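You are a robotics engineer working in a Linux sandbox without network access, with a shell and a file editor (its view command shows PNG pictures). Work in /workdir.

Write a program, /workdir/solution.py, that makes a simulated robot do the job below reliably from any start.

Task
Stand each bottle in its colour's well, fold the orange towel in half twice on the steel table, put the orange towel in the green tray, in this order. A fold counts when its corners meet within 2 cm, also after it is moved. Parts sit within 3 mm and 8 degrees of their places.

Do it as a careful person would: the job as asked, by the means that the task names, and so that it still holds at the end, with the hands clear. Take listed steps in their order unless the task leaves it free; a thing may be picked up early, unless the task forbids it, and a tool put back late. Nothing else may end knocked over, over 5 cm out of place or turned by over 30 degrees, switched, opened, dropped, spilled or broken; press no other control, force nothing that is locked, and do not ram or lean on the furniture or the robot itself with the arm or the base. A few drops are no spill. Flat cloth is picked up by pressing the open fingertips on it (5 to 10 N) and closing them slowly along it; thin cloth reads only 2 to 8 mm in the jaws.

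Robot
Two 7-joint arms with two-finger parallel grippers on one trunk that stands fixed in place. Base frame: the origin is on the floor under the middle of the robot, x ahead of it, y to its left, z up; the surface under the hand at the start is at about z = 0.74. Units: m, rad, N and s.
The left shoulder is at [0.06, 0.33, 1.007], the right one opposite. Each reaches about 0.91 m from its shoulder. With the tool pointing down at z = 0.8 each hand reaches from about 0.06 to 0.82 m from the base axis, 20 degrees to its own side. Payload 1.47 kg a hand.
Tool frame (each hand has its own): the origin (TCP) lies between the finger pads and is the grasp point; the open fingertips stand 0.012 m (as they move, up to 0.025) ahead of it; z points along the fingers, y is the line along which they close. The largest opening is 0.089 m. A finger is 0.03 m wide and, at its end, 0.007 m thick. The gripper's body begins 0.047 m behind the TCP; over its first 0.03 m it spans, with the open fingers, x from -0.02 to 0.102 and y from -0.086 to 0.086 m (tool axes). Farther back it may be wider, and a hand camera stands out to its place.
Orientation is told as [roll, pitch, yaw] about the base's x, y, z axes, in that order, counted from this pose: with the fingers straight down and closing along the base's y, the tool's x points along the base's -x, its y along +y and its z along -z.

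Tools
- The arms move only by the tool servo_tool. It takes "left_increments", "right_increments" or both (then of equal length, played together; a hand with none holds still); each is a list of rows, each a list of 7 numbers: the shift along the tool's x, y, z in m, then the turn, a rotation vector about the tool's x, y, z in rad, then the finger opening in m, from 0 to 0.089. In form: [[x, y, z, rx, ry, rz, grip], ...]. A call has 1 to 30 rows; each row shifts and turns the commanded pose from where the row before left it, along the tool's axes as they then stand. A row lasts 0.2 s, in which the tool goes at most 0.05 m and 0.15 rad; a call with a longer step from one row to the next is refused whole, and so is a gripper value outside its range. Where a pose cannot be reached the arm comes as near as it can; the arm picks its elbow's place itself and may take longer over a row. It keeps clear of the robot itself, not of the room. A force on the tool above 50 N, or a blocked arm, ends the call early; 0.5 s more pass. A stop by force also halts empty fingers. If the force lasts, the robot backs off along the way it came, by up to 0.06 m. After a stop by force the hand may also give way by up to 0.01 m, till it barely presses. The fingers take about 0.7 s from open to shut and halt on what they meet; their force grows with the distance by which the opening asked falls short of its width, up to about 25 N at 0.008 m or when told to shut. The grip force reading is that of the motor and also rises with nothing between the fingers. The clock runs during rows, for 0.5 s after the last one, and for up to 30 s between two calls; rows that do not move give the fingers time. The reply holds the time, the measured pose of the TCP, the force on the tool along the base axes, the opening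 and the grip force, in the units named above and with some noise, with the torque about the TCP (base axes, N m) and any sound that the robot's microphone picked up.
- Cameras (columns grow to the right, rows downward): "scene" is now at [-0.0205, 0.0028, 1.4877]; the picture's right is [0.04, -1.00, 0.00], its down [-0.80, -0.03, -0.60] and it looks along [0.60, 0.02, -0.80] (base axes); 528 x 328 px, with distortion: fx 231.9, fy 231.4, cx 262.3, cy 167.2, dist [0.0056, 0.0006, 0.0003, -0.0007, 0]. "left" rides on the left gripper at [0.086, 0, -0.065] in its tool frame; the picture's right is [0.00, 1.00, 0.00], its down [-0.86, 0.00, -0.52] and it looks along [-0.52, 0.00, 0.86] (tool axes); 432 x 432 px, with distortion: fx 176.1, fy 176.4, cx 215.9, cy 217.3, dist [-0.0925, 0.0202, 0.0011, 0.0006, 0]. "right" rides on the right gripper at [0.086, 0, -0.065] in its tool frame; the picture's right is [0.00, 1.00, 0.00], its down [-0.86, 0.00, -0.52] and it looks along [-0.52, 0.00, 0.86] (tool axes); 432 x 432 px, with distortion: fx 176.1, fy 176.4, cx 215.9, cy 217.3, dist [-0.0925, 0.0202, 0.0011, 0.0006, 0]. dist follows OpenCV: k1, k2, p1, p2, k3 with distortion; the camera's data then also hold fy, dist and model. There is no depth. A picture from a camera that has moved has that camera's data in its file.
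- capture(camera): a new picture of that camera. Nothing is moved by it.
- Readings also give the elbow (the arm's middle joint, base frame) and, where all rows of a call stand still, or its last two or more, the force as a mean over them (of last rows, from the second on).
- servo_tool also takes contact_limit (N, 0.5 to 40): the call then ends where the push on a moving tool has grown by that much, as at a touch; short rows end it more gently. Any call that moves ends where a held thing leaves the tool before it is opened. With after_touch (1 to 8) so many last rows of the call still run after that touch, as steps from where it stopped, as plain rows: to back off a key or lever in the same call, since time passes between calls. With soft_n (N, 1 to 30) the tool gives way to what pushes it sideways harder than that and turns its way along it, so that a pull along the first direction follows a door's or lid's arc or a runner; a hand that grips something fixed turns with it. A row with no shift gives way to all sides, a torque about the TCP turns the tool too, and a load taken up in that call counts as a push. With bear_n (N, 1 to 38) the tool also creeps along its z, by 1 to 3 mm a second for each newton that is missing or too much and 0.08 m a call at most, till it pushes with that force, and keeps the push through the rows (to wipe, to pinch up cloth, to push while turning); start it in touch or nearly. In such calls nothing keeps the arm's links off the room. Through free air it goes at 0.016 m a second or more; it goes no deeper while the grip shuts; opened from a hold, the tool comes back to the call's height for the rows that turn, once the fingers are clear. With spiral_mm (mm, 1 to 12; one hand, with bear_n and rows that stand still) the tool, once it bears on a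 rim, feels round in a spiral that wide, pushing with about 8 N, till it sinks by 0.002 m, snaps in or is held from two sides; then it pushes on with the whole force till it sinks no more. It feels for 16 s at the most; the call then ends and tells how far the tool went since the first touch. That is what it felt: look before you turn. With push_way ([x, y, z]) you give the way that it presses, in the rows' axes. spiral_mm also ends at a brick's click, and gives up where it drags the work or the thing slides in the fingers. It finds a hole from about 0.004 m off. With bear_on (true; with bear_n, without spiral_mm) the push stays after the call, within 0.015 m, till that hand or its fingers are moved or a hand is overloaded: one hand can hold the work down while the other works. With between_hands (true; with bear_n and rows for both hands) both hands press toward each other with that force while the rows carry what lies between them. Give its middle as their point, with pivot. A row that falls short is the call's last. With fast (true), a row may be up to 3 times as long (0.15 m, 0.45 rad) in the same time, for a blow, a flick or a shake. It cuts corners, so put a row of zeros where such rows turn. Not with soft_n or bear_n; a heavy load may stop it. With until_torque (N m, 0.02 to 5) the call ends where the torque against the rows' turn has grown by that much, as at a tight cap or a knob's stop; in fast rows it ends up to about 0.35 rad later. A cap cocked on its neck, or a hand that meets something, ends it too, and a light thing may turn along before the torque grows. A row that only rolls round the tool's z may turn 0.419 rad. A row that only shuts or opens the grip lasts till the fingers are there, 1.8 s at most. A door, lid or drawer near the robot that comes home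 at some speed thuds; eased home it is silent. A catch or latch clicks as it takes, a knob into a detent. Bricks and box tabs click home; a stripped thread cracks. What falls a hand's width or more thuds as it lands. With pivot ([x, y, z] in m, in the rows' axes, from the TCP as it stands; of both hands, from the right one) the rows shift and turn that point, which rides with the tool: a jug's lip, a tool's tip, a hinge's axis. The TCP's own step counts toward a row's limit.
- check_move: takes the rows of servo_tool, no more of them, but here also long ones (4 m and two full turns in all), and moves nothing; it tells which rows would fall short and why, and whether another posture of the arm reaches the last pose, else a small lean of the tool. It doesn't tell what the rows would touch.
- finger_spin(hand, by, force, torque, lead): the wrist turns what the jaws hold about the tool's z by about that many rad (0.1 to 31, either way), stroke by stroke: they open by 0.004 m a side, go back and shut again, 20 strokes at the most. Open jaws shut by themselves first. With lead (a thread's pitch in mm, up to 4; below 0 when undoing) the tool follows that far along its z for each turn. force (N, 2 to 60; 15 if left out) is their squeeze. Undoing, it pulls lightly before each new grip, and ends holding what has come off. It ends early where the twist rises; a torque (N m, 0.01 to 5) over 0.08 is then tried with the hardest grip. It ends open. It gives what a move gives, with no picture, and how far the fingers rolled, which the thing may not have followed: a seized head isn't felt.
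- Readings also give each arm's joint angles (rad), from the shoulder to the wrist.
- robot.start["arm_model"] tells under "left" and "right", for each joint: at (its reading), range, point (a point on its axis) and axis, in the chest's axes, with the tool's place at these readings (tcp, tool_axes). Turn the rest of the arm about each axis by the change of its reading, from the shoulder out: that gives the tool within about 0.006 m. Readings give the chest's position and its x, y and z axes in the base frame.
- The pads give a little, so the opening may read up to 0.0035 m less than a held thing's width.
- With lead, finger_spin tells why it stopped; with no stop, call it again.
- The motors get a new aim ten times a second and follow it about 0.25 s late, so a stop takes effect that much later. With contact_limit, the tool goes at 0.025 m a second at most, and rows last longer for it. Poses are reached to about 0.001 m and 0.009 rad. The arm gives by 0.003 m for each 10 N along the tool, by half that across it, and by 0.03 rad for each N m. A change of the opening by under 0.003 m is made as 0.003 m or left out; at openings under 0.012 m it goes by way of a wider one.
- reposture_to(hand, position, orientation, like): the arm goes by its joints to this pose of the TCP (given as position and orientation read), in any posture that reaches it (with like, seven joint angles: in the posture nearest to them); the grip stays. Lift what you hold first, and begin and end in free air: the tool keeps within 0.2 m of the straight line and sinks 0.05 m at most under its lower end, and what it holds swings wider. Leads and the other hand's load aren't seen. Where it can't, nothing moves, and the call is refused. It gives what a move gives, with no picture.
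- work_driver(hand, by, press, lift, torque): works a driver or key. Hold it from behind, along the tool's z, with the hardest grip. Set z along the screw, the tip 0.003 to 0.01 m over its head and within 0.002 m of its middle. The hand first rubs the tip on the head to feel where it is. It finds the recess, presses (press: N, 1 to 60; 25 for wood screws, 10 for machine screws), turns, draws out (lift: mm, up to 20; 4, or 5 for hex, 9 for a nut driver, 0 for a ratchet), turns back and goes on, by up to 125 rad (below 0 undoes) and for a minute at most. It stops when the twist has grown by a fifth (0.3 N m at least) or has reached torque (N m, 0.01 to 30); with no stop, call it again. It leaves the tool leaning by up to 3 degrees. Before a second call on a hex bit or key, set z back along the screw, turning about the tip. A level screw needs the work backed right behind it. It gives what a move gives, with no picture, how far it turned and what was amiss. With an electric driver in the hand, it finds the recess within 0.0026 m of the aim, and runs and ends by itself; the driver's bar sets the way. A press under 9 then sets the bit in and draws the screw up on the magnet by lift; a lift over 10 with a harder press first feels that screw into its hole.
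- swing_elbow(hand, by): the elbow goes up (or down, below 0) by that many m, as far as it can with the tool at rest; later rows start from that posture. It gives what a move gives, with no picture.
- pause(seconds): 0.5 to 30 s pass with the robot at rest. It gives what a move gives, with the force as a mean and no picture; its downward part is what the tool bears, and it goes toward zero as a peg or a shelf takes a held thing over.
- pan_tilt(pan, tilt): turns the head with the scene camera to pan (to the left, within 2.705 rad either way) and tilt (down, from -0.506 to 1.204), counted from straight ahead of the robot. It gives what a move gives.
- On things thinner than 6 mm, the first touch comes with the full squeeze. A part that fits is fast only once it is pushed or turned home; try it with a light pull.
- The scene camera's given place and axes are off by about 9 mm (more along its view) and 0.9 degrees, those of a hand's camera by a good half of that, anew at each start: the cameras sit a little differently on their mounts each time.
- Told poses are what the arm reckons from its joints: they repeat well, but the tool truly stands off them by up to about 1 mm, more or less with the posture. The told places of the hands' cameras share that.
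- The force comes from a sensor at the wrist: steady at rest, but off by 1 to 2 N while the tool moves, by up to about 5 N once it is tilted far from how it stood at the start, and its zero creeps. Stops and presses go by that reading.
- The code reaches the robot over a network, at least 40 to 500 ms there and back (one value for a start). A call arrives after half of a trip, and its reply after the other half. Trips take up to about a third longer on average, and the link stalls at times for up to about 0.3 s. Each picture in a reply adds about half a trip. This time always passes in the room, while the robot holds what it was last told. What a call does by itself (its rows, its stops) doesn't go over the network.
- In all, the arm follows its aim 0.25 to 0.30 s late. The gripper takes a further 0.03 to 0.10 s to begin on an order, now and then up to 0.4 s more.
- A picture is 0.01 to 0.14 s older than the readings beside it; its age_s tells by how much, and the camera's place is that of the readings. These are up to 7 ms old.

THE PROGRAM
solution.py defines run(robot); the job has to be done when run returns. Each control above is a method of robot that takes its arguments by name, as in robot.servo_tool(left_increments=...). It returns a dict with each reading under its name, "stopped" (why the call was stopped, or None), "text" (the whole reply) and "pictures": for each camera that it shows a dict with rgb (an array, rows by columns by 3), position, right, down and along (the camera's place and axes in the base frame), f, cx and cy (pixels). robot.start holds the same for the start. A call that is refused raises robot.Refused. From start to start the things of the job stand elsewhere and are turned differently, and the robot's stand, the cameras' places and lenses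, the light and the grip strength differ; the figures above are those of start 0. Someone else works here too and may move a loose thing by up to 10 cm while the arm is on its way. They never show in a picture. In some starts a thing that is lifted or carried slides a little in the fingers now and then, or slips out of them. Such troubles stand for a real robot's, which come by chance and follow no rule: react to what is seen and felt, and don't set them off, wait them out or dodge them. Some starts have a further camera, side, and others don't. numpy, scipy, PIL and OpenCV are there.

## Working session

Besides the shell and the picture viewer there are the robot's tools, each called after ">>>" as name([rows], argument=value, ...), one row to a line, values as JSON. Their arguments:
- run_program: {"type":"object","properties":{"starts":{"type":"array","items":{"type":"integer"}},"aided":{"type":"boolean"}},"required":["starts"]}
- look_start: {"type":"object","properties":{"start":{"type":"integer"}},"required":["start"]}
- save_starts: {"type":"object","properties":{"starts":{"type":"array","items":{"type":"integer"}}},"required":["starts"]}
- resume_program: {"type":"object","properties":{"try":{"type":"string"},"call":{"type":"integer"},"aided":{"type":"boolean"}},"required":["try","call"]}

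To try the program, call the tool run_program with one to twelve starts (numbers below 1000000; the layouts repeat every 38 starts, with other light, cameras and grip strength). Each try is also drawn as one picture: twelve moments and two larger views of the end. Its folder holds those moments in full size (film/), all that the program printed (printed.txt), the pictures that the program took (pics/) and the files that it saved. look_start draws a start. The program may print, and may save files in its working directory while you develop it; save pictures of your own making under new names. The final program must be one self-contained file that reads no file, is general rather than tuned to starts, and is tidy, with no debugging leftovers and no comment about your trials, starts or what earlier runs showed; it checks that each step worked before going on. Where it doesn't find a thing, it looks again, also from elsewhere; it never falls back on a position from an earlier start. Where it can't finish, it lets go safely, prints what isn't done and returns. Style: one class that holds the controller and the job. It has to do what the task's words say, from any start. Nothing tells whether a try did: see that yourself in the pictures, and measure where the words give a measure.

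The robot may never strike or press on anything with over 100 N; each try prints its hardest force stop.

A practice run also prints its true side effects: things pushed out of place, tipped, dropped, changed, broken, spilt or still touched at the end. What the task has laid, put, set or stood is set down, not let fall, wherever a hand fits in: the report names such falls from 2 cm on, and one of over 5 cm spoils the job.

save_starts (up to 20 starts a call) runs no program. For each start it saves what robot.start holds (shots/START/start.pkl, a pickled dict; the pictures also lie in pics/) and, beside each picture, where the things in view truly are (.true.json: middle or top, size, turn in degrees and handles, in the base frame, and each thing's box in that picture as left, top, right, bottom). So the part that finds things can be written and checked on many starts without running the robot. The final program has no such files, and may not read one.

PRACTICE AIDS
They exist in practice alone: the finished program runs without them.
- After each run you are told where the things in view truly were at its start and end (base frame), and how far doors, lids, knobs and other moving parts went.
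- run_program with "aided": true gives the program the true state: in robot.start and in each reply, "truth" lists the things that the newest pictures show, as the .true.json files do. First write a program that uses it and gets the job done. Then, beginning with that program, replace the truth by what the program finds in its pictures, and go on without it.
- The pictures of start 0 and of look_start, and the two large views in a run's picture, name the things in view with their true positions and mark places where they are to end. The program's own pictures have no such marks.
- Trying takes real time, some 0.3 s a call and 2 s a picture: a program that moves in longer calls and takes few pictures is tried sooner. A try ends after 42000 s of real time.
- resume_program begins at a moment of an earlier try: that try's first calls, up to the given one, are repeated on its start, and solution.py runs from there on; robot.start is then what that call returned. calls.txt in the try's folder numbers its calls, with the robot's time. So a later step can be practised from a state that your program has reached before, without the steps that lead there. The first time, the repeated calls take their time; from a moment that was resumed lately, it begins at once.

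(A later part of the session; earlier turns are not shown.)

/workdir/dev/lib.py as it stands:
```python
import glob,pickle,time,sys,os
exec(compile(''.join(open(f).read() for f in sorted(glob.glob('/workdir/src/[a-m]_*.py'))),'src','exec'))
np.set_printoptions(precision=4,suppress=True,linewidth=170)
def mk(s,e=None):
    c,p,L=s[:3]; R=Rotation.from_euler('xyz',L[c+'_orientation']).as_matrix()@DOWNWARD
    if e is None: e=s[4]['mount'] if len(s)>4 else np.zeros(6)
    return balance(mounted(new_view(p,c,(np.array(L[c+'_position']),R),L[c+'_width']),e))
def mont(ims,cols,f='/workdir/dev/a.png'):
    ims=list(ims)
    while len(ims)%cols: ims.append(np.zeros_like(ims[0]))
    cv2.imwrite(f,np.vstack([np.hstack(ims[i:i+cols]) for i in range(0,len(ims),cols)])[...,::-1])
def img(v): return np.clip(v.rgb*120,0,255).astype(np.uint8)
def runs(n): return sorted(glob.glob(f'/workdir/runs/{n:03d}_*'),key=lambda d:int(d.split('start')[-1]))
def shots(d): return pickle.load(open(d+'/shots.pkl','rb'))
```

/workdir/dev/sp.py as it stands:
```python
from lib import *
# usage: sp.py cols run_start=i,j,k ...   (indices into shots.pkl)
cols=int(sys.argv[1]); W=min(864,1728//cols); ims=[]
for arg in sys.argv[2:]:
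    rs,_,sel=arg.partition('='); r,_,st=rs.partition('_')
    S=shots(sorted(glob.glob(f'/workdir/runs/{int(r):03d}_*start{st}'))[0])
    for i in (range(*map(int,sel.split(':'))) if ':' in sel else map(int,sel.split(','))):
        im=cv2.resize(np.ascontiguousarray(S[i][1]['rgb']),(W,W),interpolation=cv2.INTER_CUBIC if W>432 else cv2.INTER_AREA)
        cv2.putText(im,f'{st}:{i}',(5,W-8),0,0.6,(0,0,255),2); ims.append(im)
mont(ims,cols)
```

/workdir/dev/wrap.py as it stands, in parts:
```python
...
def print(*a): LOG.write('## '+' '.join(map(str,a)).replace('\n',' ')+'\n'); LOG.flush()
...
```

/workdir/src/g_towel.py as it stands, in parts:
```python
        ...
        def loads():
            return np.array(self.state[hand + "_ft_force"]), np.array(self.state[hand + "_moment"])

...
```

```bash
cd /workdir; cat > dev/ep.py <<'EOF'
import re,glob,sys,numpy as np,json
for d in sorted(sum([glob.glob(f'/workdir/runs/{int(r):03d}_*') for r in sys.argv[1:]],[])):
    L=open(d+'/log.txt').read().split('\n'); C=None; st=None
    for i,l in enumerate(L):
        if l.startswith('   T towel'):
            C=np.array(json.loads(l.split()[2]))
            if st and 'lifts_whole' in L[i-1]:
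                tip=st['z']; print(d.split('/')[-1],'D',st['D'],'u',st['u'],'z0',st['z0'],'w',st['w'][-2:],'F',st['F'],'lifted',((C[:,2]-tip+.024)*1000).round().astype(int).tolist(),'BAD' if C[:,2].min()<tip-.045 else ''); st=None
        if l.startswith('## packet edge'):
            e=np.array(l.split('[')[1].strip(' ]').split(),float); st=dict(D=((C[:,1]-e[1]+.052)*1000).round().astype(int).tolist(),u=((C[:,0]-e[0])*1000).round().astype(int).tolist(),z0=((C[:,2]-.74)*1000).round().astype(int).tolist(),w=[],F=[])
        if st and ' p[' in l:
            st['z']=float(re.search(r'p\[(.*?)\]',l)[1].split(',')[2]); st['w'].append(round(1000*float(re.search(r' w(\S+)',l)[1]),1))
            if 'bear_n' in l: st['F'].append(float(re.search(r'M\[(.*?)\]',l)[1].split(',')[0]))
EOF
python3 dev/ep.py 18 19 20 21
```

```text
019_start760 D [45, 49, 54, 48] u [49, 56, 61, 60] z0 [6, 4, 3, 1] w [7.6, 7.2] F [0.11, -0.07, -0.12, -0.16] lifted [35, 34, 7, -1] 
019_start774 D [42, 46, 54, 47] u [49, 53, 60, 60] z0 [6, 4, 3, 1] w [9.2, 7.1] F [0.28, 0.05, -0.09] lifted [36, 37, 11, 6] 
020_start801 D [56, 59, 37, 31] u [54, 60, 61, 61] z0 [6, 1, 3, 1] w [8.4, 4.8] F [0.05, -0.06, -0.16, -0.21] lifted [18, 2, 8, -73] BAD
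020_start801 D [68, 62, -61, -102] u [56, 59, 57, 55] z0 [1, 1, 2, 20] w [6.7, 3.6] F [0.16, 0.01, -0.07, -0.06, -0.16, -0.14] lifted [9, 3, -66, -53] BAD
020_start801 D [77, 58, -54, -82] u [42, 61, 51, 51] z0 [1, 1, 1, 13] w [3.6, 3.6] F [0.15, 0.06, -0.13, -0.17] lifted [9, 4, -74, -58] BAD
020_start801 D [69, 55, -33, -68] u [44, 61, 49, 51] z0 [1, 1, 1, 15] w [10.4, 8.7] F [0.13, 0.03, -0.14, -0.09] lifted [3, 3, -73, -59] BAD
020_start804 D [42, 46, 52, 46] u [51, 58, 61, 60] z0 [7, 5, 3, 1] w [8.9, 7.2] F [0.34, 0.11, -0.04, -0.03] lifted [32, 34, 12, -2] 
020_start804 D [40, 43, 54, 49] u [52, 56, 52, 62] z0 [26, 22, 1, 1] w [14.9, 14.4] F [0.32, 0.18, -0.06, 0.02] lifted [31, 31, 30, -75] BAD
020_start804 D [86, 86, 56, -71] u [49, 52, -2, 64] z0 [10, 3, 1, 4] w [7.6, 7.6] F [0.11, 0.06, -0.07, 0.03] lifted [10, 3, -8, -71] BAD
020_start804 D [72, 73, 53, -87] u [55, 52, -4, 18] z0 [1, 1, 1, 6] w [8.4, 7.9] F [0.17, -0.03, 0.0, -0.17, -0.17, -0.09] lifted [12, 0, 0, -69] BAD
020_start804 D [66, 66, 51, -92] u [57, 54, -7, -13] z0 [2, 1, 1, 10] w [10.0, 9.2] F [0.07, -0.08, -0.03] lifted [9, -5, -7, -66] BAD
020_start806 D [42, 46, 52, 46] u [48, 54, 62, 62] z0 [6, 5, 3, 1] w [9.9, 7.6] F [0.09, -0.06, -0.19] lifted [33, 33, 8, 3] 
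020_start806 D [42, 39, 50, 46] u [50, 55, 62, 63] z0 [7, 7, 2, 1] w [7.6, 7.3] F [0.14, -0.06, -0.19, -0.15] lifted [30, 24, 4, -2] 
020_start806 D [56, 53, 62, 57] u [53, 56, 61, 54] z0 [15, 13, 1, 1] w [5.3, 5.3] F [0.05, -0.06, -0.09, -0.12] lifted [34, 33, 12, 4] 
020_start806 D [53, 48, 59, 52] u [51, 53, 57, 60] z0 [14, 8, 1, 1] w [7.9, 5.3] F [0.08, -0.07, -0.09] lifted [34, 32, 12, -3] 
020_start810 D [53, 56, 27, 22] u [59, 62, 55, 52] z0 [3, 1, 2, 1] w [6.8, 2.9] F [0.1, -0.13, -0.12] lifted [35, 29, -1, -72] BAD
020_start810 D [48, 51, 12, -116] u [61, 60, 48, 34] z0 [3, 1, 1, 7] w [7.6, 3.2] F [0.15, -0.02, -0.1] lifted [34, -7, -71, -69] BAD
020_start810 D [53, 54, 23, -113] u [61, 34, 36, 31] z0 [1, 1, 1, 3] w [13.1, 4.7] F [0.13, 0.05, -0.09, 0.03] lifted [2, -20, -73, -71] BAD
020_start810 D [65, 60, 21, -118] u [61, 40, 23, 45] z0 [1, 1, 1, 4] w [12.7, 12.3] F [0.18, -0.01, 0.03, -0.13, -0.07] lifted [1, 2, -72, -70] BAD
020_start811 D [43, 46, 52, 47] u [51, 57, 60, 60] z0 [7, 5, 3, 1] w [8.4, 7.2] F [0.3, 0.14, 0.09, 0.05] lifted [34, 35, 13, -3] 
020_start811 D [42, 43, 53, 47] u [52, 55, 53, 63] z0 [20, 15, 1, 1] w [5.6, 4.8] F [0.34, 0.16, -0.01, 0.08] lifted [33, 28, 18, -3] 
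020_start819 D [41, 45, 52, 46] u [47, 54, 61, 59] z0 [6, 4, 3, 1] w [9.7, 7.3] F [0.3, 0.03, 0.0, 0.01, -0.09, -0.06] lifted [33, 33, 8, 1] 
020_start819 D [42, 41, 52, 48] u [49, 56, 62, 62] z0 [9, 8, 3, 1] w [7.3, 7.3] F [0.34, 0.12, 0.03, -0.13, -0.03] lifted [28, 25, 4, -2] 
020_start819 D [58, 53, 63, 63] u [44, 51, 56, 60] z0 [16, 11, 3, 1] w [8.8, 8.4] F [0.29, 0.14, 0.03, -0.16, -0.06, -0.08] lifted [28, 24, 10, 7] 
020_start819 D [45, 47, 54, 50] u [45, 46, 55, 65] z0 [29, 12, 2, 1] w [7.7, 4.0] F [0.37, 0.18, 0.05, -0.16, 0.01, -0.03] lifted [33, 23, 3, -75] BAD
020_start819 D [56, 47, 50, -22] u [51, 53, 60, -25] z0 [12, 3, 1, 1] w [7.7, 4.4] F [-0.12, -0.1, -0.28, -0.16, -0.26] lifted [52, 29, 7, -49] BAD
020_start823 D [43, 46, 52, 46] u [50, 55, 60, 61] z0 [6, 4, 3, 1] w [8.7, 7.6] F [0.01, -0.19, -0.21] lifted [35, 36, 11, 5] 
020_start823 D [42, 42, 51, 47] u [50, 55, 61, 62] z0 [7, 5, 2, 1] w [7.6, 7.2] F [0.01, -0.2, -0.22] lifted [32, 33, 3, -2] 
020_start823 D [48, 46, 57, 54] u [53, 56, 59, 55] z0 [22, 17, 6, 1] w [7.2, 6.1] F [0.25, 0.03, -0.04, -0.07, -0.17, -0.11] lifted [33, 36, 12, 3] 
020_start823 D [54, 52, 64, 56] u [45, 47, 45, 61] z0 [21, 14, 1, 1] w [7.6, 4.7] F [0.22, 0.09, -0.03, -0.05] lifted [33, 35, 14, 1] 
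020_start823 D [47, 51, 64, 59] u [52, 48, 42, 58] z0 [21, 22, 1, 1] w [8.7, 4.4] F [0.0, -0.2, -0.24] lifted [32, 36, 18, 0] 
020_start824 D [54, 58, 33, 27] u [55, 63, 64, 65] z0 [5, 1, 2, 1] w [7.7, 3.2] F [0.34, 0.13, 0.02, -0.01] lifted [32, -14, -73, -75] BAD
020_start824 D [57, 50, 29, 26] u [57, 64, 38, 40] z0 [2, 1, 2, 1] w [7.0, 3.5] F [0.35, 0.13, 0.09, -0.11, -0.04, -0.07] lifted [22, 0, 8, -65] BAD
020_start824 D [64, 48, 25, -148] u [61, 61, 32, 47] z0 [1, 1, 5, 2] w [4.5, 3.8] F [0.32, 0.2, 0.0, 0.06] lifted [14, -7, -70, -72] BAD
020_start827 D [41, 44, 53, 47] u [55, 59, 62, 62] z0 [6, 4, 3, 1] w [7.8, 7.0] F [0.22, 0.13, -0.09, -0.13, -0.09] lifted [31, 33, 8, 4] 
020_start827 D [50, 50, 57, 55] u [59, 61, 60, 61] z0 [16, 11, 2, 1] w [8.1, 7.8] F [0.2, 0.13, 0.02, -0.22, -0.08, -0.15] lifted [30, 31, 6, 3] 
020_start827 D [42, 41, 46, 43] u [57, 58, 60, 63] z0 [6, 4, 2, 1] w [8.9, 8.9] F [0.19, 0.07, 0.02, -0.14, -0.1] lifted [30, 32, 8, 2] 
020_start827 D [-48, -37, -7, 62] u [55, 55, 54, 57] z0 [8, 11, 21, 1] w [3.7, 3.0] F [-0.24, -0.18, -0.2] lifted [-63, -67, -8, 3] BAD
020_start827 D [62, 54, 2, 79] u [27, 31, 65, 42] z0 [6, 1, 6, 9] w [11.5, 10.4] F [0.08, -0.1, -0.06] lifted [5, -71, -9, 0] BAD
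020_start830 D [44, 47, 53, 48] u [54, 59, 61, 60] z0 [6, 4, 3, 1] w [8.4, 7.2] F [0.22, 0.02, -0.01, -0.13, -0.2] lifted [34, 36, 9, 4] 
020_start830 D [52, 51, 62, 59] u [53, 59, 59, 56] z0 [15, 12, 2, 1] w [8.4, 7.7] F [0.17, 0.08, -0.03, -0.15, -0.13] lifted [32, 40, 15, 9] 
020_start830 D [53, 54, 62, 61] u [62, 63, 59, 58] z0 [17, 11, 2, 1] w [7.2, 6.5] F [0.2, 0.12, -0.09, -0.09] lifted [30, 39, 10, 3] 
020_start830 D [44, 42, 55, 51] u [62, 63, 55, 53] z0 [7, 4, 2, 1] w [7.2, 6.7] F [0.15, 0.01, 0.0, -0.28, -0.03, -0.08] lifted [36, 35, 5, -2] 
020_start830 D [61, 59, 71, 69] u [62, 63, 53, 52] z0 [13, 9, 1, 1] w [7.9, 4.8] F [0.16, -0.07, -0.11] lifted [41, 41, -4, -3] 
020_start831 D [53, 57, 34, 28] u [60, 64, 65, 64] z0 [4, 1, 2, 1] w [6.1, 3.6] F [0.14, -0.04, -0.15] lifted [32, 36, 6, -72] BAD
020_start831 D [59, 43, 19, -138] u [53, 63, 55, 22] z0 [5, 1, 1, 2] w [3.2, 3.2] F [0.11, -0.02, -0.06] lifted [26, 21, -73, -72] BAD
020_start831 D [66, 66, 60, -105] u [46, 59, 52, 49] z0 [30, 2, 1, 2] w [12.0, 11.2] F [0.31, 0.11, 0.03, -0.05, -0.08] lifted [19, -1, 0, -74] BAD
020_start831 D [66, 52, -82, -125] u [34, 65, 71, 42] z0 [1, 1, 14, 2] w [6.5, 4.0] F [0.32, 0.27, 0.2, -0.12, -0.04, -0.04] lifted [1, 16, -60, -73] BAD
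021_start838 D [44, 48, 51, 46] u [60, 63, 55, 55] z0 [6, 4, 3, 1] w [7.6, 5.6] F [0.18, -0.05, -0.03] lifted [32, 26, 3, -60] BAD
021_start840 D [45, 48, 51, 45] u [56, 62, 54, 54] z0 [7, 4, 3, 1] w [14.0, 14.0] F [0.04, -0.18, -0.01] lifted [36, 17, 14, -73] BAD
021_start840 D [51, 53, 54, 45] u [59, 61, 50, 56] z0 [3, 1, 1, 1] w [11.6, 10.8] F [0.03, -0.15, -0.24] lifted [35, 1, -1, -18] 
021_start841 D [45, 50, 55, 50] u [55, 62, 58, 55] z0 [7, 4, 3, 1] w [8.0, 6.8] F [0.12, 0.02, -0.05, -0.13] lifted [36, 36, 7, 2] 
021_start842 D [42, 47, 52, 46] u [58, 61, 56, 56] z0 [6, 4, 3, 1] w [5.3, 4.8] F [0.09, -0.04, -0.09] lifted [33, 27, 2, -32] BAD
021_start843 D [43, 47, 53, 47] u [57, 62, 53, 52] z0 [6, 3, 3, 1] w [6.3, 4.4] F [0.19, -0.05, 0.01] lifted [34, 32, 2, -61] BAD
021_start845 D [44, 49, 52, 45] u [53, 60, 53, 53] z0 [12, 4, 3, 1] w [7.1, 5.6] F [0.07, -0.12, -0.18, -0.12] lifted [35, 30, 3, 2] 
021_start846 D [51, 54, 54, 47] u [54, 62, 55, 54] z0 [6, 4, 3, 1] w [13.6, 8.0] F [0.05, -0.05, 0.03] lifted [38, 16, 9, 0] 
021_start847 D [47, 49, 53, 47] u [57, 61, 52, 52] z0 [6, 4, 3, 1] w [14.1, 12.8] F [0.22, 0.02, 0.18] lifted [36, 18, 15, 9] 
021_start851 D [46, 50, 54, 48] u [58, 64, 57, 57] z0 [6, 4, 3, 1] w [8.4, 7.6] F [0.15, -0.08, -0.08] lifted [38, 37, 13, -2] 
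021_start852 D [48, 54, 56, 49] u [54, 62, 53, 52] z0 [6, 4, 3, 1] w [14.4, 14.1] F [0.14, -0.1, 0.08] lifted [34, 14, 10, -6] 
021_start855 D [43, 47, 54, 47] u [54, 61, 57, 55] z0 [7, 4, 3, 1] w [8.0, 7.6] F [0.22, 0.06, 0.02, -0.05, -0.02] lifted [34, 36, 8, 1] 
021_start856 D [46, 50, 54, 47] u [58, 62, 57, 57] z0 [8, 4, 3, 1] w [6.8, 4.8] F [0.05, -0.02, -0.05, -0.19] lifted [32, 28, -1, 0] 
```

```bash
cd /workdir; cat dev/cloth4.py | cut -c1-260; cat dev/exp.py | cut -c1-260; cd dev; python3 sp.py 3 21_838=47,48,49 21_841=42,43,44
```

```text
def epose(I,d,R,w,r,ah=None):
    """inner fingertip's pad edge at I"""
    Q=rolled(R,d,r); n=d*np.cos(r)-UP*np.sin(r)
    return I+n*w/2-Q[:,2]*(tipz(w)-.74 if ah is None else ah),Q
def row(A,Bq,g): return [*map(float,A[1].T@(Bq[0]-A[0])),*map(float,Rot.from_matrix(A[1].T@Bq[1]).as_rotvec()),float(g)]
def edgepinch2(b,h,e,d,R,D,F,goal,rmax,gap=.013,dz=.0055):
    I=at(e-d*D,.74); w=D+gap
    def pose(w,dz,up=0.,ah=None): return epose(I+UP*(dz+up),d,R,w,np.arcsin(min(rmax,dz/(w+.007))),ah)
    b.path('above',{h:[(*pose(w,dz,u),w) for u in (.06,.02,.01,.003)]},still=2)
    M0,F0=np.array(b.last[h+'_moment']),np.array(b.last[h+'_ft_force'])
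    def share():
        f=np.array(b.last[h+'_ft_force'])-F0; m=np.array(b.last[h+'_moment'])-M0-np.cross(b.pose(h)[1][:,2]*.02,f)
        s=-(m@np.cross(UP,d))/(w/2+.0035)/max(f[2],1); print('share %.2f f %.1f dz %.1f z %.1f'%(s,f[2],dz*1000,(b.pose(h)[0][2]-pose(w,dz)[0][2])*1000)); return s
    b.fingers([h],w,n=2,bear_n=F,bear_on=True); s=share()-goal
    for it in range(4):
        if abs(s)<.25: break
        z=dz-.0015*np.clip(s,-1,1)
        b.last=b.r.servo_tool(**{h+'_increments':[row(pose(w,dz),pose(w,z,(dz-z)/2),w)]+[[0]*6+[w]]*3},bear_n=F,bear_on=True); dz=z; s=share()-goal
    ws=np.linspace(w,.014,int((w-.014)/.0035)+1); P=[pose(g,dz,ah=(tipz(g)+tipz(w))/2-.74) for g in ws]
    rows=[row(A,Bq,g) for A,Bq,g in zip(P,P[1:],ws[1:])]+[[0]*7]
    b.last=b.r.servo_tool(**{h+'_increments':rows},bear_n=F); b.grip[h]=0; b.rep('shut',[h])
def release(b,h,I,d,R,kind):
    """I: floor point where the inner finger ends"""
    r,z=[(0,.011),(0,.011),(-.35,.014),(-.35,.014),(.3,.03),(0,.011)][kind]
    P=lambda I,w,r: epose(I,d,R,w,r)
    J=I+UP*z
    b.path('down',{h:[(*P(J,.008,r),None)]},v=.015)
    if kind==5: J=J-d*.015; b.path('back',{h:[(*P(J,.008,r),None)]},v=.01)
    if kind==2:
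        b.fingers([h],.035); p,Q=b.pose(h)
        b.path('up',{h:[(p-Q[:,2]*.045,Q,None),(at(p-Q[:,2]*.045,.88),R,None)]},v=.02); return
    W=.035 if kind==3 else .06
    b.path('open',{h:[(*P(J,w,r),w) for w in np.linspace(.016,W,7)]},still=2)
    if kind==1:
        b.fingers([h],W,bear_n=4)
        Q=b.pose(h)[1]; b.last=b.r.servo_tool(**{h+'_increments':[[*map(float,Q.T@(-d*.005)),0,0,0,W]]*5},bear_n=4); b.rep('drag',[h])
    if kind==3: b.path('turn',{h:[(*P(J+d*.01+UP*.005,W,0),W)]},v=.01,w=.07)
    if kind==4: b.path('back',{h:[(*P(J-d*.015-UP*.015,W,0),W)]},v=.01,w=.07)
    p,Q=b.pose(h); b.path('up',{h:[(p+UP*.04,Q,None),(at(p,.88),R,None)]},v=.02)
def lay2(b,h,I,d,L,R,kind):
    S=I-d*(L+.005)
    b.move(h,tcp(S-d*.015+UP*(L+.045),R),R,v=.03,w=.12,still=2); b.towel('hang')
    b.path('lay',{h:[(tcp(S-d*.015+UP*(L+.005),R),R,None),(tcp(S+d*.04+UP*(L-.02),R),R,None),(tcp(I-d*.02+UP*.045,R),R,None)]},v=.02)
    release(b,h,I,d,R,kind)
def run(robot):
    b=B(robot); var=variant(robot); rng=np.random.default_rng(var+190); J=lambda: np.r_[rng.uniform(-.002,.002,2),0]
    roll=.45; kind=var%6
    C=b.towel(); c=C.mean(0); K,idx,u,v,a=frame(C)
    tray=[t for t in robot.start['truth'] if t['name']=='tray'][0]
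    b.repost('right',[.45,-.3,1.0],tool(0)); b.repost('left',[.45,.25,1.0],tool(0))
    T={'left':((K['NL']+K['FL'])/2-v*.02+J(),tool(a-np.pi/2)),'right':((K['NR']+K['FR'])/2+v*.02+J(),tool(a+np.pi/2))}
    C=hangfold(b,T,.047,.14,-u,-u*.12,tag='1'); wall('fold1')
    Rc,Lc=C[:2].mean(0),C[2:].mean(0); v=(Lc-Rc)*[1,1,0]; v/=np.linalg.norm(v); u=np.cross(v,[0,0,1]); a=np.arctan2(u[1],u[0]); R=tool(a)
    q=.058; p=Rc-u*q+J(); h='left'
    b.move('right',[.42,-.45,.98],tool(0)); b.move(h,at(p,.88),R)
    if var%2==0: pinch(b,{h:(p+v*.022,R)},.05,10); A=.043
    else: edgepinch(b,h,p,-v,R,.047,.003,10,3,gap=.009); A=.043
    C=b.towel('pinched2')
    e=C[2:].mean(0)-u*q; mid=e-v*.21
    b.path('flip',{h:[(tcp(at(mid-v*.03,.74+.19-A),R),R,None),(tcp(at(mid+v*.03,.74+.19-A),R),R,None)]},v=.02); C=b.towel('top2')
    E=C[2:].mean(0)-u*q-v*A; Q=rolled(R,v,roll)
    b.move(h,tcp(at(E,.756+.012*roll),Q),Q,v=.02)
    letgo(b,h,v,R,Q); b.snap(h); C=b.towel('free2'); wall('fold2')
    b.move(h,[.42,.42,.98],tool(0)); h='right'; d=v
    for n in (4,5,6,3):
        D=[.047,.058][var//6]; F=rng.choice([6,8,10]); goal=rng.choice([0,-.4]); rmax=rng.choice([.2,.35]); q4=rng.choice([.058,.07]); L=.20-D
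        p=C.mean(0)-u*q4+J(); p=p+d*((C@d).max()-(C@d).mean())*.5; b.move(h,at(p-d*.02,.88),R)
        edgepinch2(b,h,p,d,R,D,float(F),goal,rmax); b.towel('pinched%d'%n); I=at(p-d*D,.74)
        b.move(h,tcp(I-d*.03+UP*.08,R),R,v=.02); b.snap(h); C=b.towel('peek%d'%n); ok=C[:,2].min()>.765
        print('CYCLE',n,'kind',kind,'D',D,'F',F,'goal',goal,'rmax',rmax,'q',q4,'w',b.last[h+'_width'],'ok',ok,C[:,2])
        if not ok:
            release(b,h,I,d,R,kind); b.snap(h); C=b.towel('free%d'%n)
            if np.ptp(C@v)>.05: break
            continue
        b.move(h,tcp(at(p-d*.16,.74+L+(.07 if n==3 else .045)),R),R,v=.025)
        if n==3:
            ty=np.radians(tray['yaw']+90); tu=np.array([np.cos(ty),np.sin(ty),0]); tu*=-np.sign(tu[0]); tc=np.array(tray['top'])
            R2=tool(np.arctan2(tu[1],tu[0])-np.pi/2); I=tc+tu*(.095-D)
            b.move(h,tcp(at(I-tu*(L+.02),.74+L+.07),R2),R2,v=.03,w=.12)
            lay2(b,h,I,tu,L,R2,kind)
            b.move(h,at(tc+tu*.05,.90),tool(0,.54),.089); b.snap(h); b.towel('free3'); break
        lay2(b,h,I,d,L,R,kind); b.snap(h); C=b.towel('free%d'%n)
        if np.ptp(C@v)>.06: break
    wall('end'); b.save()
```

View /workdir/dev/a.png

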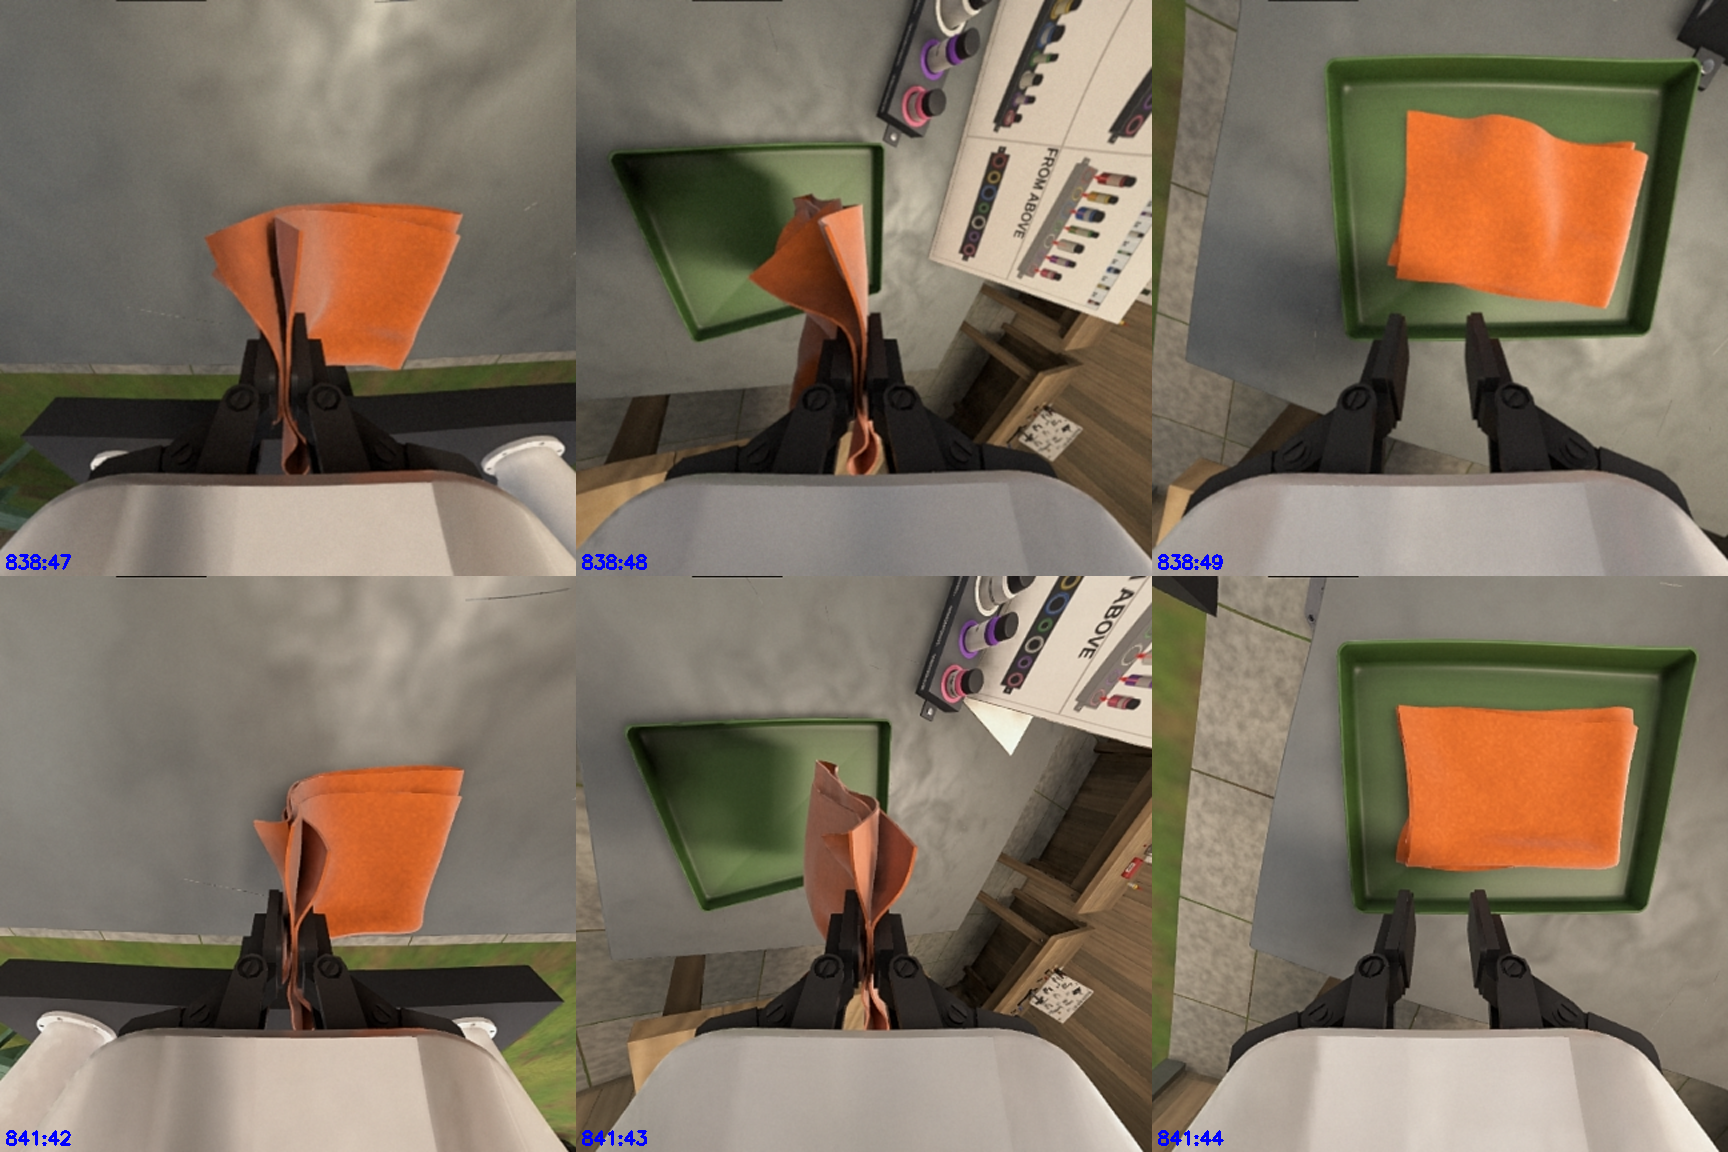

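```bash
cd /workdir; grep -h CYCLE runs/01[4-7]_*/log.txt | cut -c1-150 | sort -k6,6 -k14,14 | awk '{print}' ; ls runs | cut -c1-3 | uniq -c
```

```text
CYCLE 3 kind 0 D 0.047 F 10 goal 0.0 rmax 0.35 q 0.058 w 0.008 ok True [0.851 0.849 0.821 0.818]
CYCLE 3 kind 1 D 0.047 F 8 goal -0.4 rmax 0.35 q 0.058 w 0.008 ok True [0.846 0.848 0.825 0.814]
CYCLE 3 kind 3 D 0.047 F 8 goal -0.4 rmax 0.2 q 0.058 w 0.0089 ok True [0.847 0.848 0.824 0.814]
CYCLE 4 kind 0 D 0.047 F 6 goal -0.4 rmax 0.35 q 0.058 w 0.0084 ok True [0.846 0.856 0.832 0.821]
CYCLE 4 kind 3 D 0.047 F 8 goal 0.0 rmax 0.35 q 0.058 w 0.0076 ok True [0.847 0.851 0.825 0.818]
CYCLE 4 kind 4 D 0.047 F 10 goal 0.0 rmax 0.2 q 0.058 w 0.0071 ok True [0.848 0.85  0.822 0.817]
CYCLE 5 kind 2 D 0.047 F 8 goal -0.4 rmax 0.2 q 0.058 w 0.0072 ok True [0.848 0.85  0.82  0.814]
CYCLE 5 kind 4 D 0.047 F 8 goal -0.4 rmax 0.2 q 0.058 w 0.0084 ok True [0.85  0.851 0.824 0.818]
CYCLE 5 kind 5 D 0.047 F 8 goal 0.0 rmax 0.35 q 0.058 w 0.0076 ok True [0.849 0.85  0.822 0.812]
CYCLE 6 kind 0 D 0.047 F 8 goal -0.4 rmax 0.2 q 0.058 w 0.0088 ok True [0.846 0.854 0.83  0.824]
CYCLE 6 kind 2 D 0.047 F 10 goal 0.0 rmax 0.35 q 0.058 w 0.0083 ok True [0.849 0.847 0.821 0.813]
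CYCLE 3 kind 2 D 0.047 F 8 goal 0.0 rmax 0.2 q 0.07 w 0.0088 ok True [0.844 0.849 0.832 0.818]
CYCLE 3 kind 5 D 0.047 F 6 goal -0.4 rmax 0.2 q 0.07 w 0.0092 ok True [0.845 0.819 0.817 0.812]
CYCLE 4 kind 1 D 0.047 F 6 goal 0.0 rmax 0.35 q 0.07 w 0.0084 ok True [0.847 0.842 0.829 0.82 ]
CYCLE 4 kind 2 D 0.047 F 6 goal 0.0 rmax 0.35 q 0.07 w 0.008 ok True [0.848 0.846 0.831 0.822]
CYCLE 4 kind 5 D 0.047 F 8 goal 0.0 rmax 0.35 q 0.07 w 0.0083 ok True [0.84  0.847 0.83  0.822]
CYCLE 5 kind 0 D 0.047 F 8 goal 0.0 rmax 0.35 q 0.07 w 0.0064 ok True [0.849 0.854 0.827 0.822]
CYCLE 5 kind 1 D 0.047 F 8 goal -0.4 rmax 0.35 q 0.07 w 0.0084 ok True [0.845 0.839 0.826 0.818]
CYCLE 5 kind 3 D 0.047 F 10 goal -0.4 rmax 0.2 q 0.07 w 0.0083 ok True [0.845 0.845 0.826 0.821]
CYCLE 6 kind 1 D 0.047 F 10 goal -0.4 rmax 0.35 q 0.07 w 0.008 ok True [0.847 0.838 0.822 0.814]
CYCLE 6 kind 3 D 0.047 F 8 goal 0.0 rmax 0.35 q 0.07 w 0.0083 ok True [0.845 0.837 0.825 0.816]
CYCLE 6 kind 4 D 0.047 F 6 goal 0.0 rmax 0.35 q 0.07 w 0.012 ok True [0.843 0.855 0.838 0.824]
CYCLE 6 kind 5 D 0.047 F 10 goal -0.4 rmax 0.35 q 0.07 w 0.0063 ok True [0.848 0.846 0.831 0.818]
CYCLE 3 kind 3 D 0.058 F 6 goal -0.4 rmax 0.35 q 0.058 w 0.0108 ok False [0.863 0.823 0.823 0.741]
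CYCLE 3 kind 5 D 0.058 F 10 goal 0.0 rmax 0.2 q 0.058 w 0.0052 ok True [0.832 0.824 0.821 0.814]
CYCLE 4 kind 0 D 0.058 F 8 goal 0.0 rmax 0.35 q 0.058 w 0.0136 ok False [0.845 0.832 0.828 0.741]
CYCLE 4 kind 1 D 0.058 F 6 goal -0.4 rmax 0.35 q 0.058 w 0.0076 ok True [0.849 0.851 0.824 0.82 ]
CYCLE 4 kind 2 D 0.058 F 8 goal 0.0 rmax 0.35 q 0.058 w 0.0073 ok True [0.847 0.847 0.821 0.817]
CYCLE 4 kind 3 D 0.058 F 6 goal 0.0 rmax 0.2 q 0.058 w 0.012 ok True [0.853 0.826 0.822 0.817]
CYCLE 4 kind 4 D 0.058 F 8 goal -0.4 rmax 0.2 q 0.058 w 0.0067 ok True [0.847 0.852 0.823 0.818]
CYCLE 5 kind 1 D 0.058 F 8 goal -0.4 rmax 0.35 q 0.058 w 0.0059 ok True [0.852 0.853 0.821 0.816]
CYCLE 5 kind 2 D 0.058 F 8 goal -0.4 rmax 0.35 q 0.058 w 0.0059 ok True [0.857 0.86  0.822 0.816]
CYCLE 5 kind 4 D 0.058 F 8 goal 0.0 rmax 0.35 q 0.058 w 0.0077 ok True [0.85  0.849 0.82  0.814]
CYCLE 6 kind 0 D 0.058 F 6 goal -0.4 rmax 0.35 q 0.058 w 0.0124 ok True [0.851 0.848 0.829 0.823]
CYCLE 6 kind 3 D 0.058 F 6 goal -0.4 rmax 0.2 q 0.058 w 0.0076 ok True [0.833 0.829 0.822 0.816]
CYCLE 6 kind 4 D 0.058 F 10 goal -0.4 rmax 0.35 q 0.058 w 0.0061 ok True [0.849 0.848 0.818 0.812]
CYCLE 6 kind 5 D 0.058 F 10 goal -0.4 rmax 0.2 q 0.058 w 0.0064 ok True [0.837 0.828 0.821 0.814]
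CYCLE 3 kind 0 D 0.058 F 6 goal 0.0 rmax 0.35 q 0.07 w 0.0059 ok True [0.851 0.841 0.828 0.815]
CYCLE 3 kind 1 D 0.058 F 6 goal -0.4 rmax 0.35 q 0.07 w 0.0095 ok True [0.823 0.823 0.819 0.813]
CYCLE 3 kind 4 D 0.058 F 6 goal -0.4 rmax 0.35 q 0.07 w 0.0058 ok True [0.862 0.851 0.83  0.815]
CYCLE 4 kind 5 D 0.058 F 8 goal 0.0 rmax 0.35 q 0.07 w 0.0084 ok True [0.848 0.841 0.83  0.819]
CYCLE 5 kind 0 D 0.058 F 8 goal -0.4 rmax 0.35 q 0.07 w 0.0047 ok True [0.847 0.847 0.844 0.806]
CYCLE 5 kind 3 D 0.058 F 10 goal -0.4 rmax 0.2 q 0.07 w 0.0092 ok True [0.851 0.813 0.811 0.803]
CYCLE 5 kind 5 D 0.058 F 6 goal -0.4 rmax 0.2 q 0.07 w 0.0048 ok True [0.868 0.832 0.817 0.811]
CYCLE 6 kind 1 D 0.058 F 10 goal -0.4 rmax 0.35 q 0.07 w 0.0087 ok True [0.825 0.823 0.815 0.811]
      1 002
      1 004
      1 005
      3 006
      6 007
      1 008
     12 010
     12 011
     12 012
     12 013
     12 014
     12 015
     12 016
     12 017
     12 018
      2 019
     12 020
     12 021
```

```bash
cd /workdir/dev; cat > t19.py <<'EOF'
from lib import *
ims=[]
for st,i in((838,47),(843,40),(841,42),(855,40),(847,40),(852,45)):
    S=shots(f'/workdir/runs/021_start{st}'); im=S[i][1]['rgb'][120:360,130:370]
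    im=cv2.resize(np.ascontiguousarray(im),(576,576),interpolation=cv2.INTER_CUBIC); cv2.putText(im,f'{st}',(5,560),0,0.6,(0,0,255),2); ims.append(im)
mont(ims,3)
EOF
python3 t19.py
```

```text
(no output)
```

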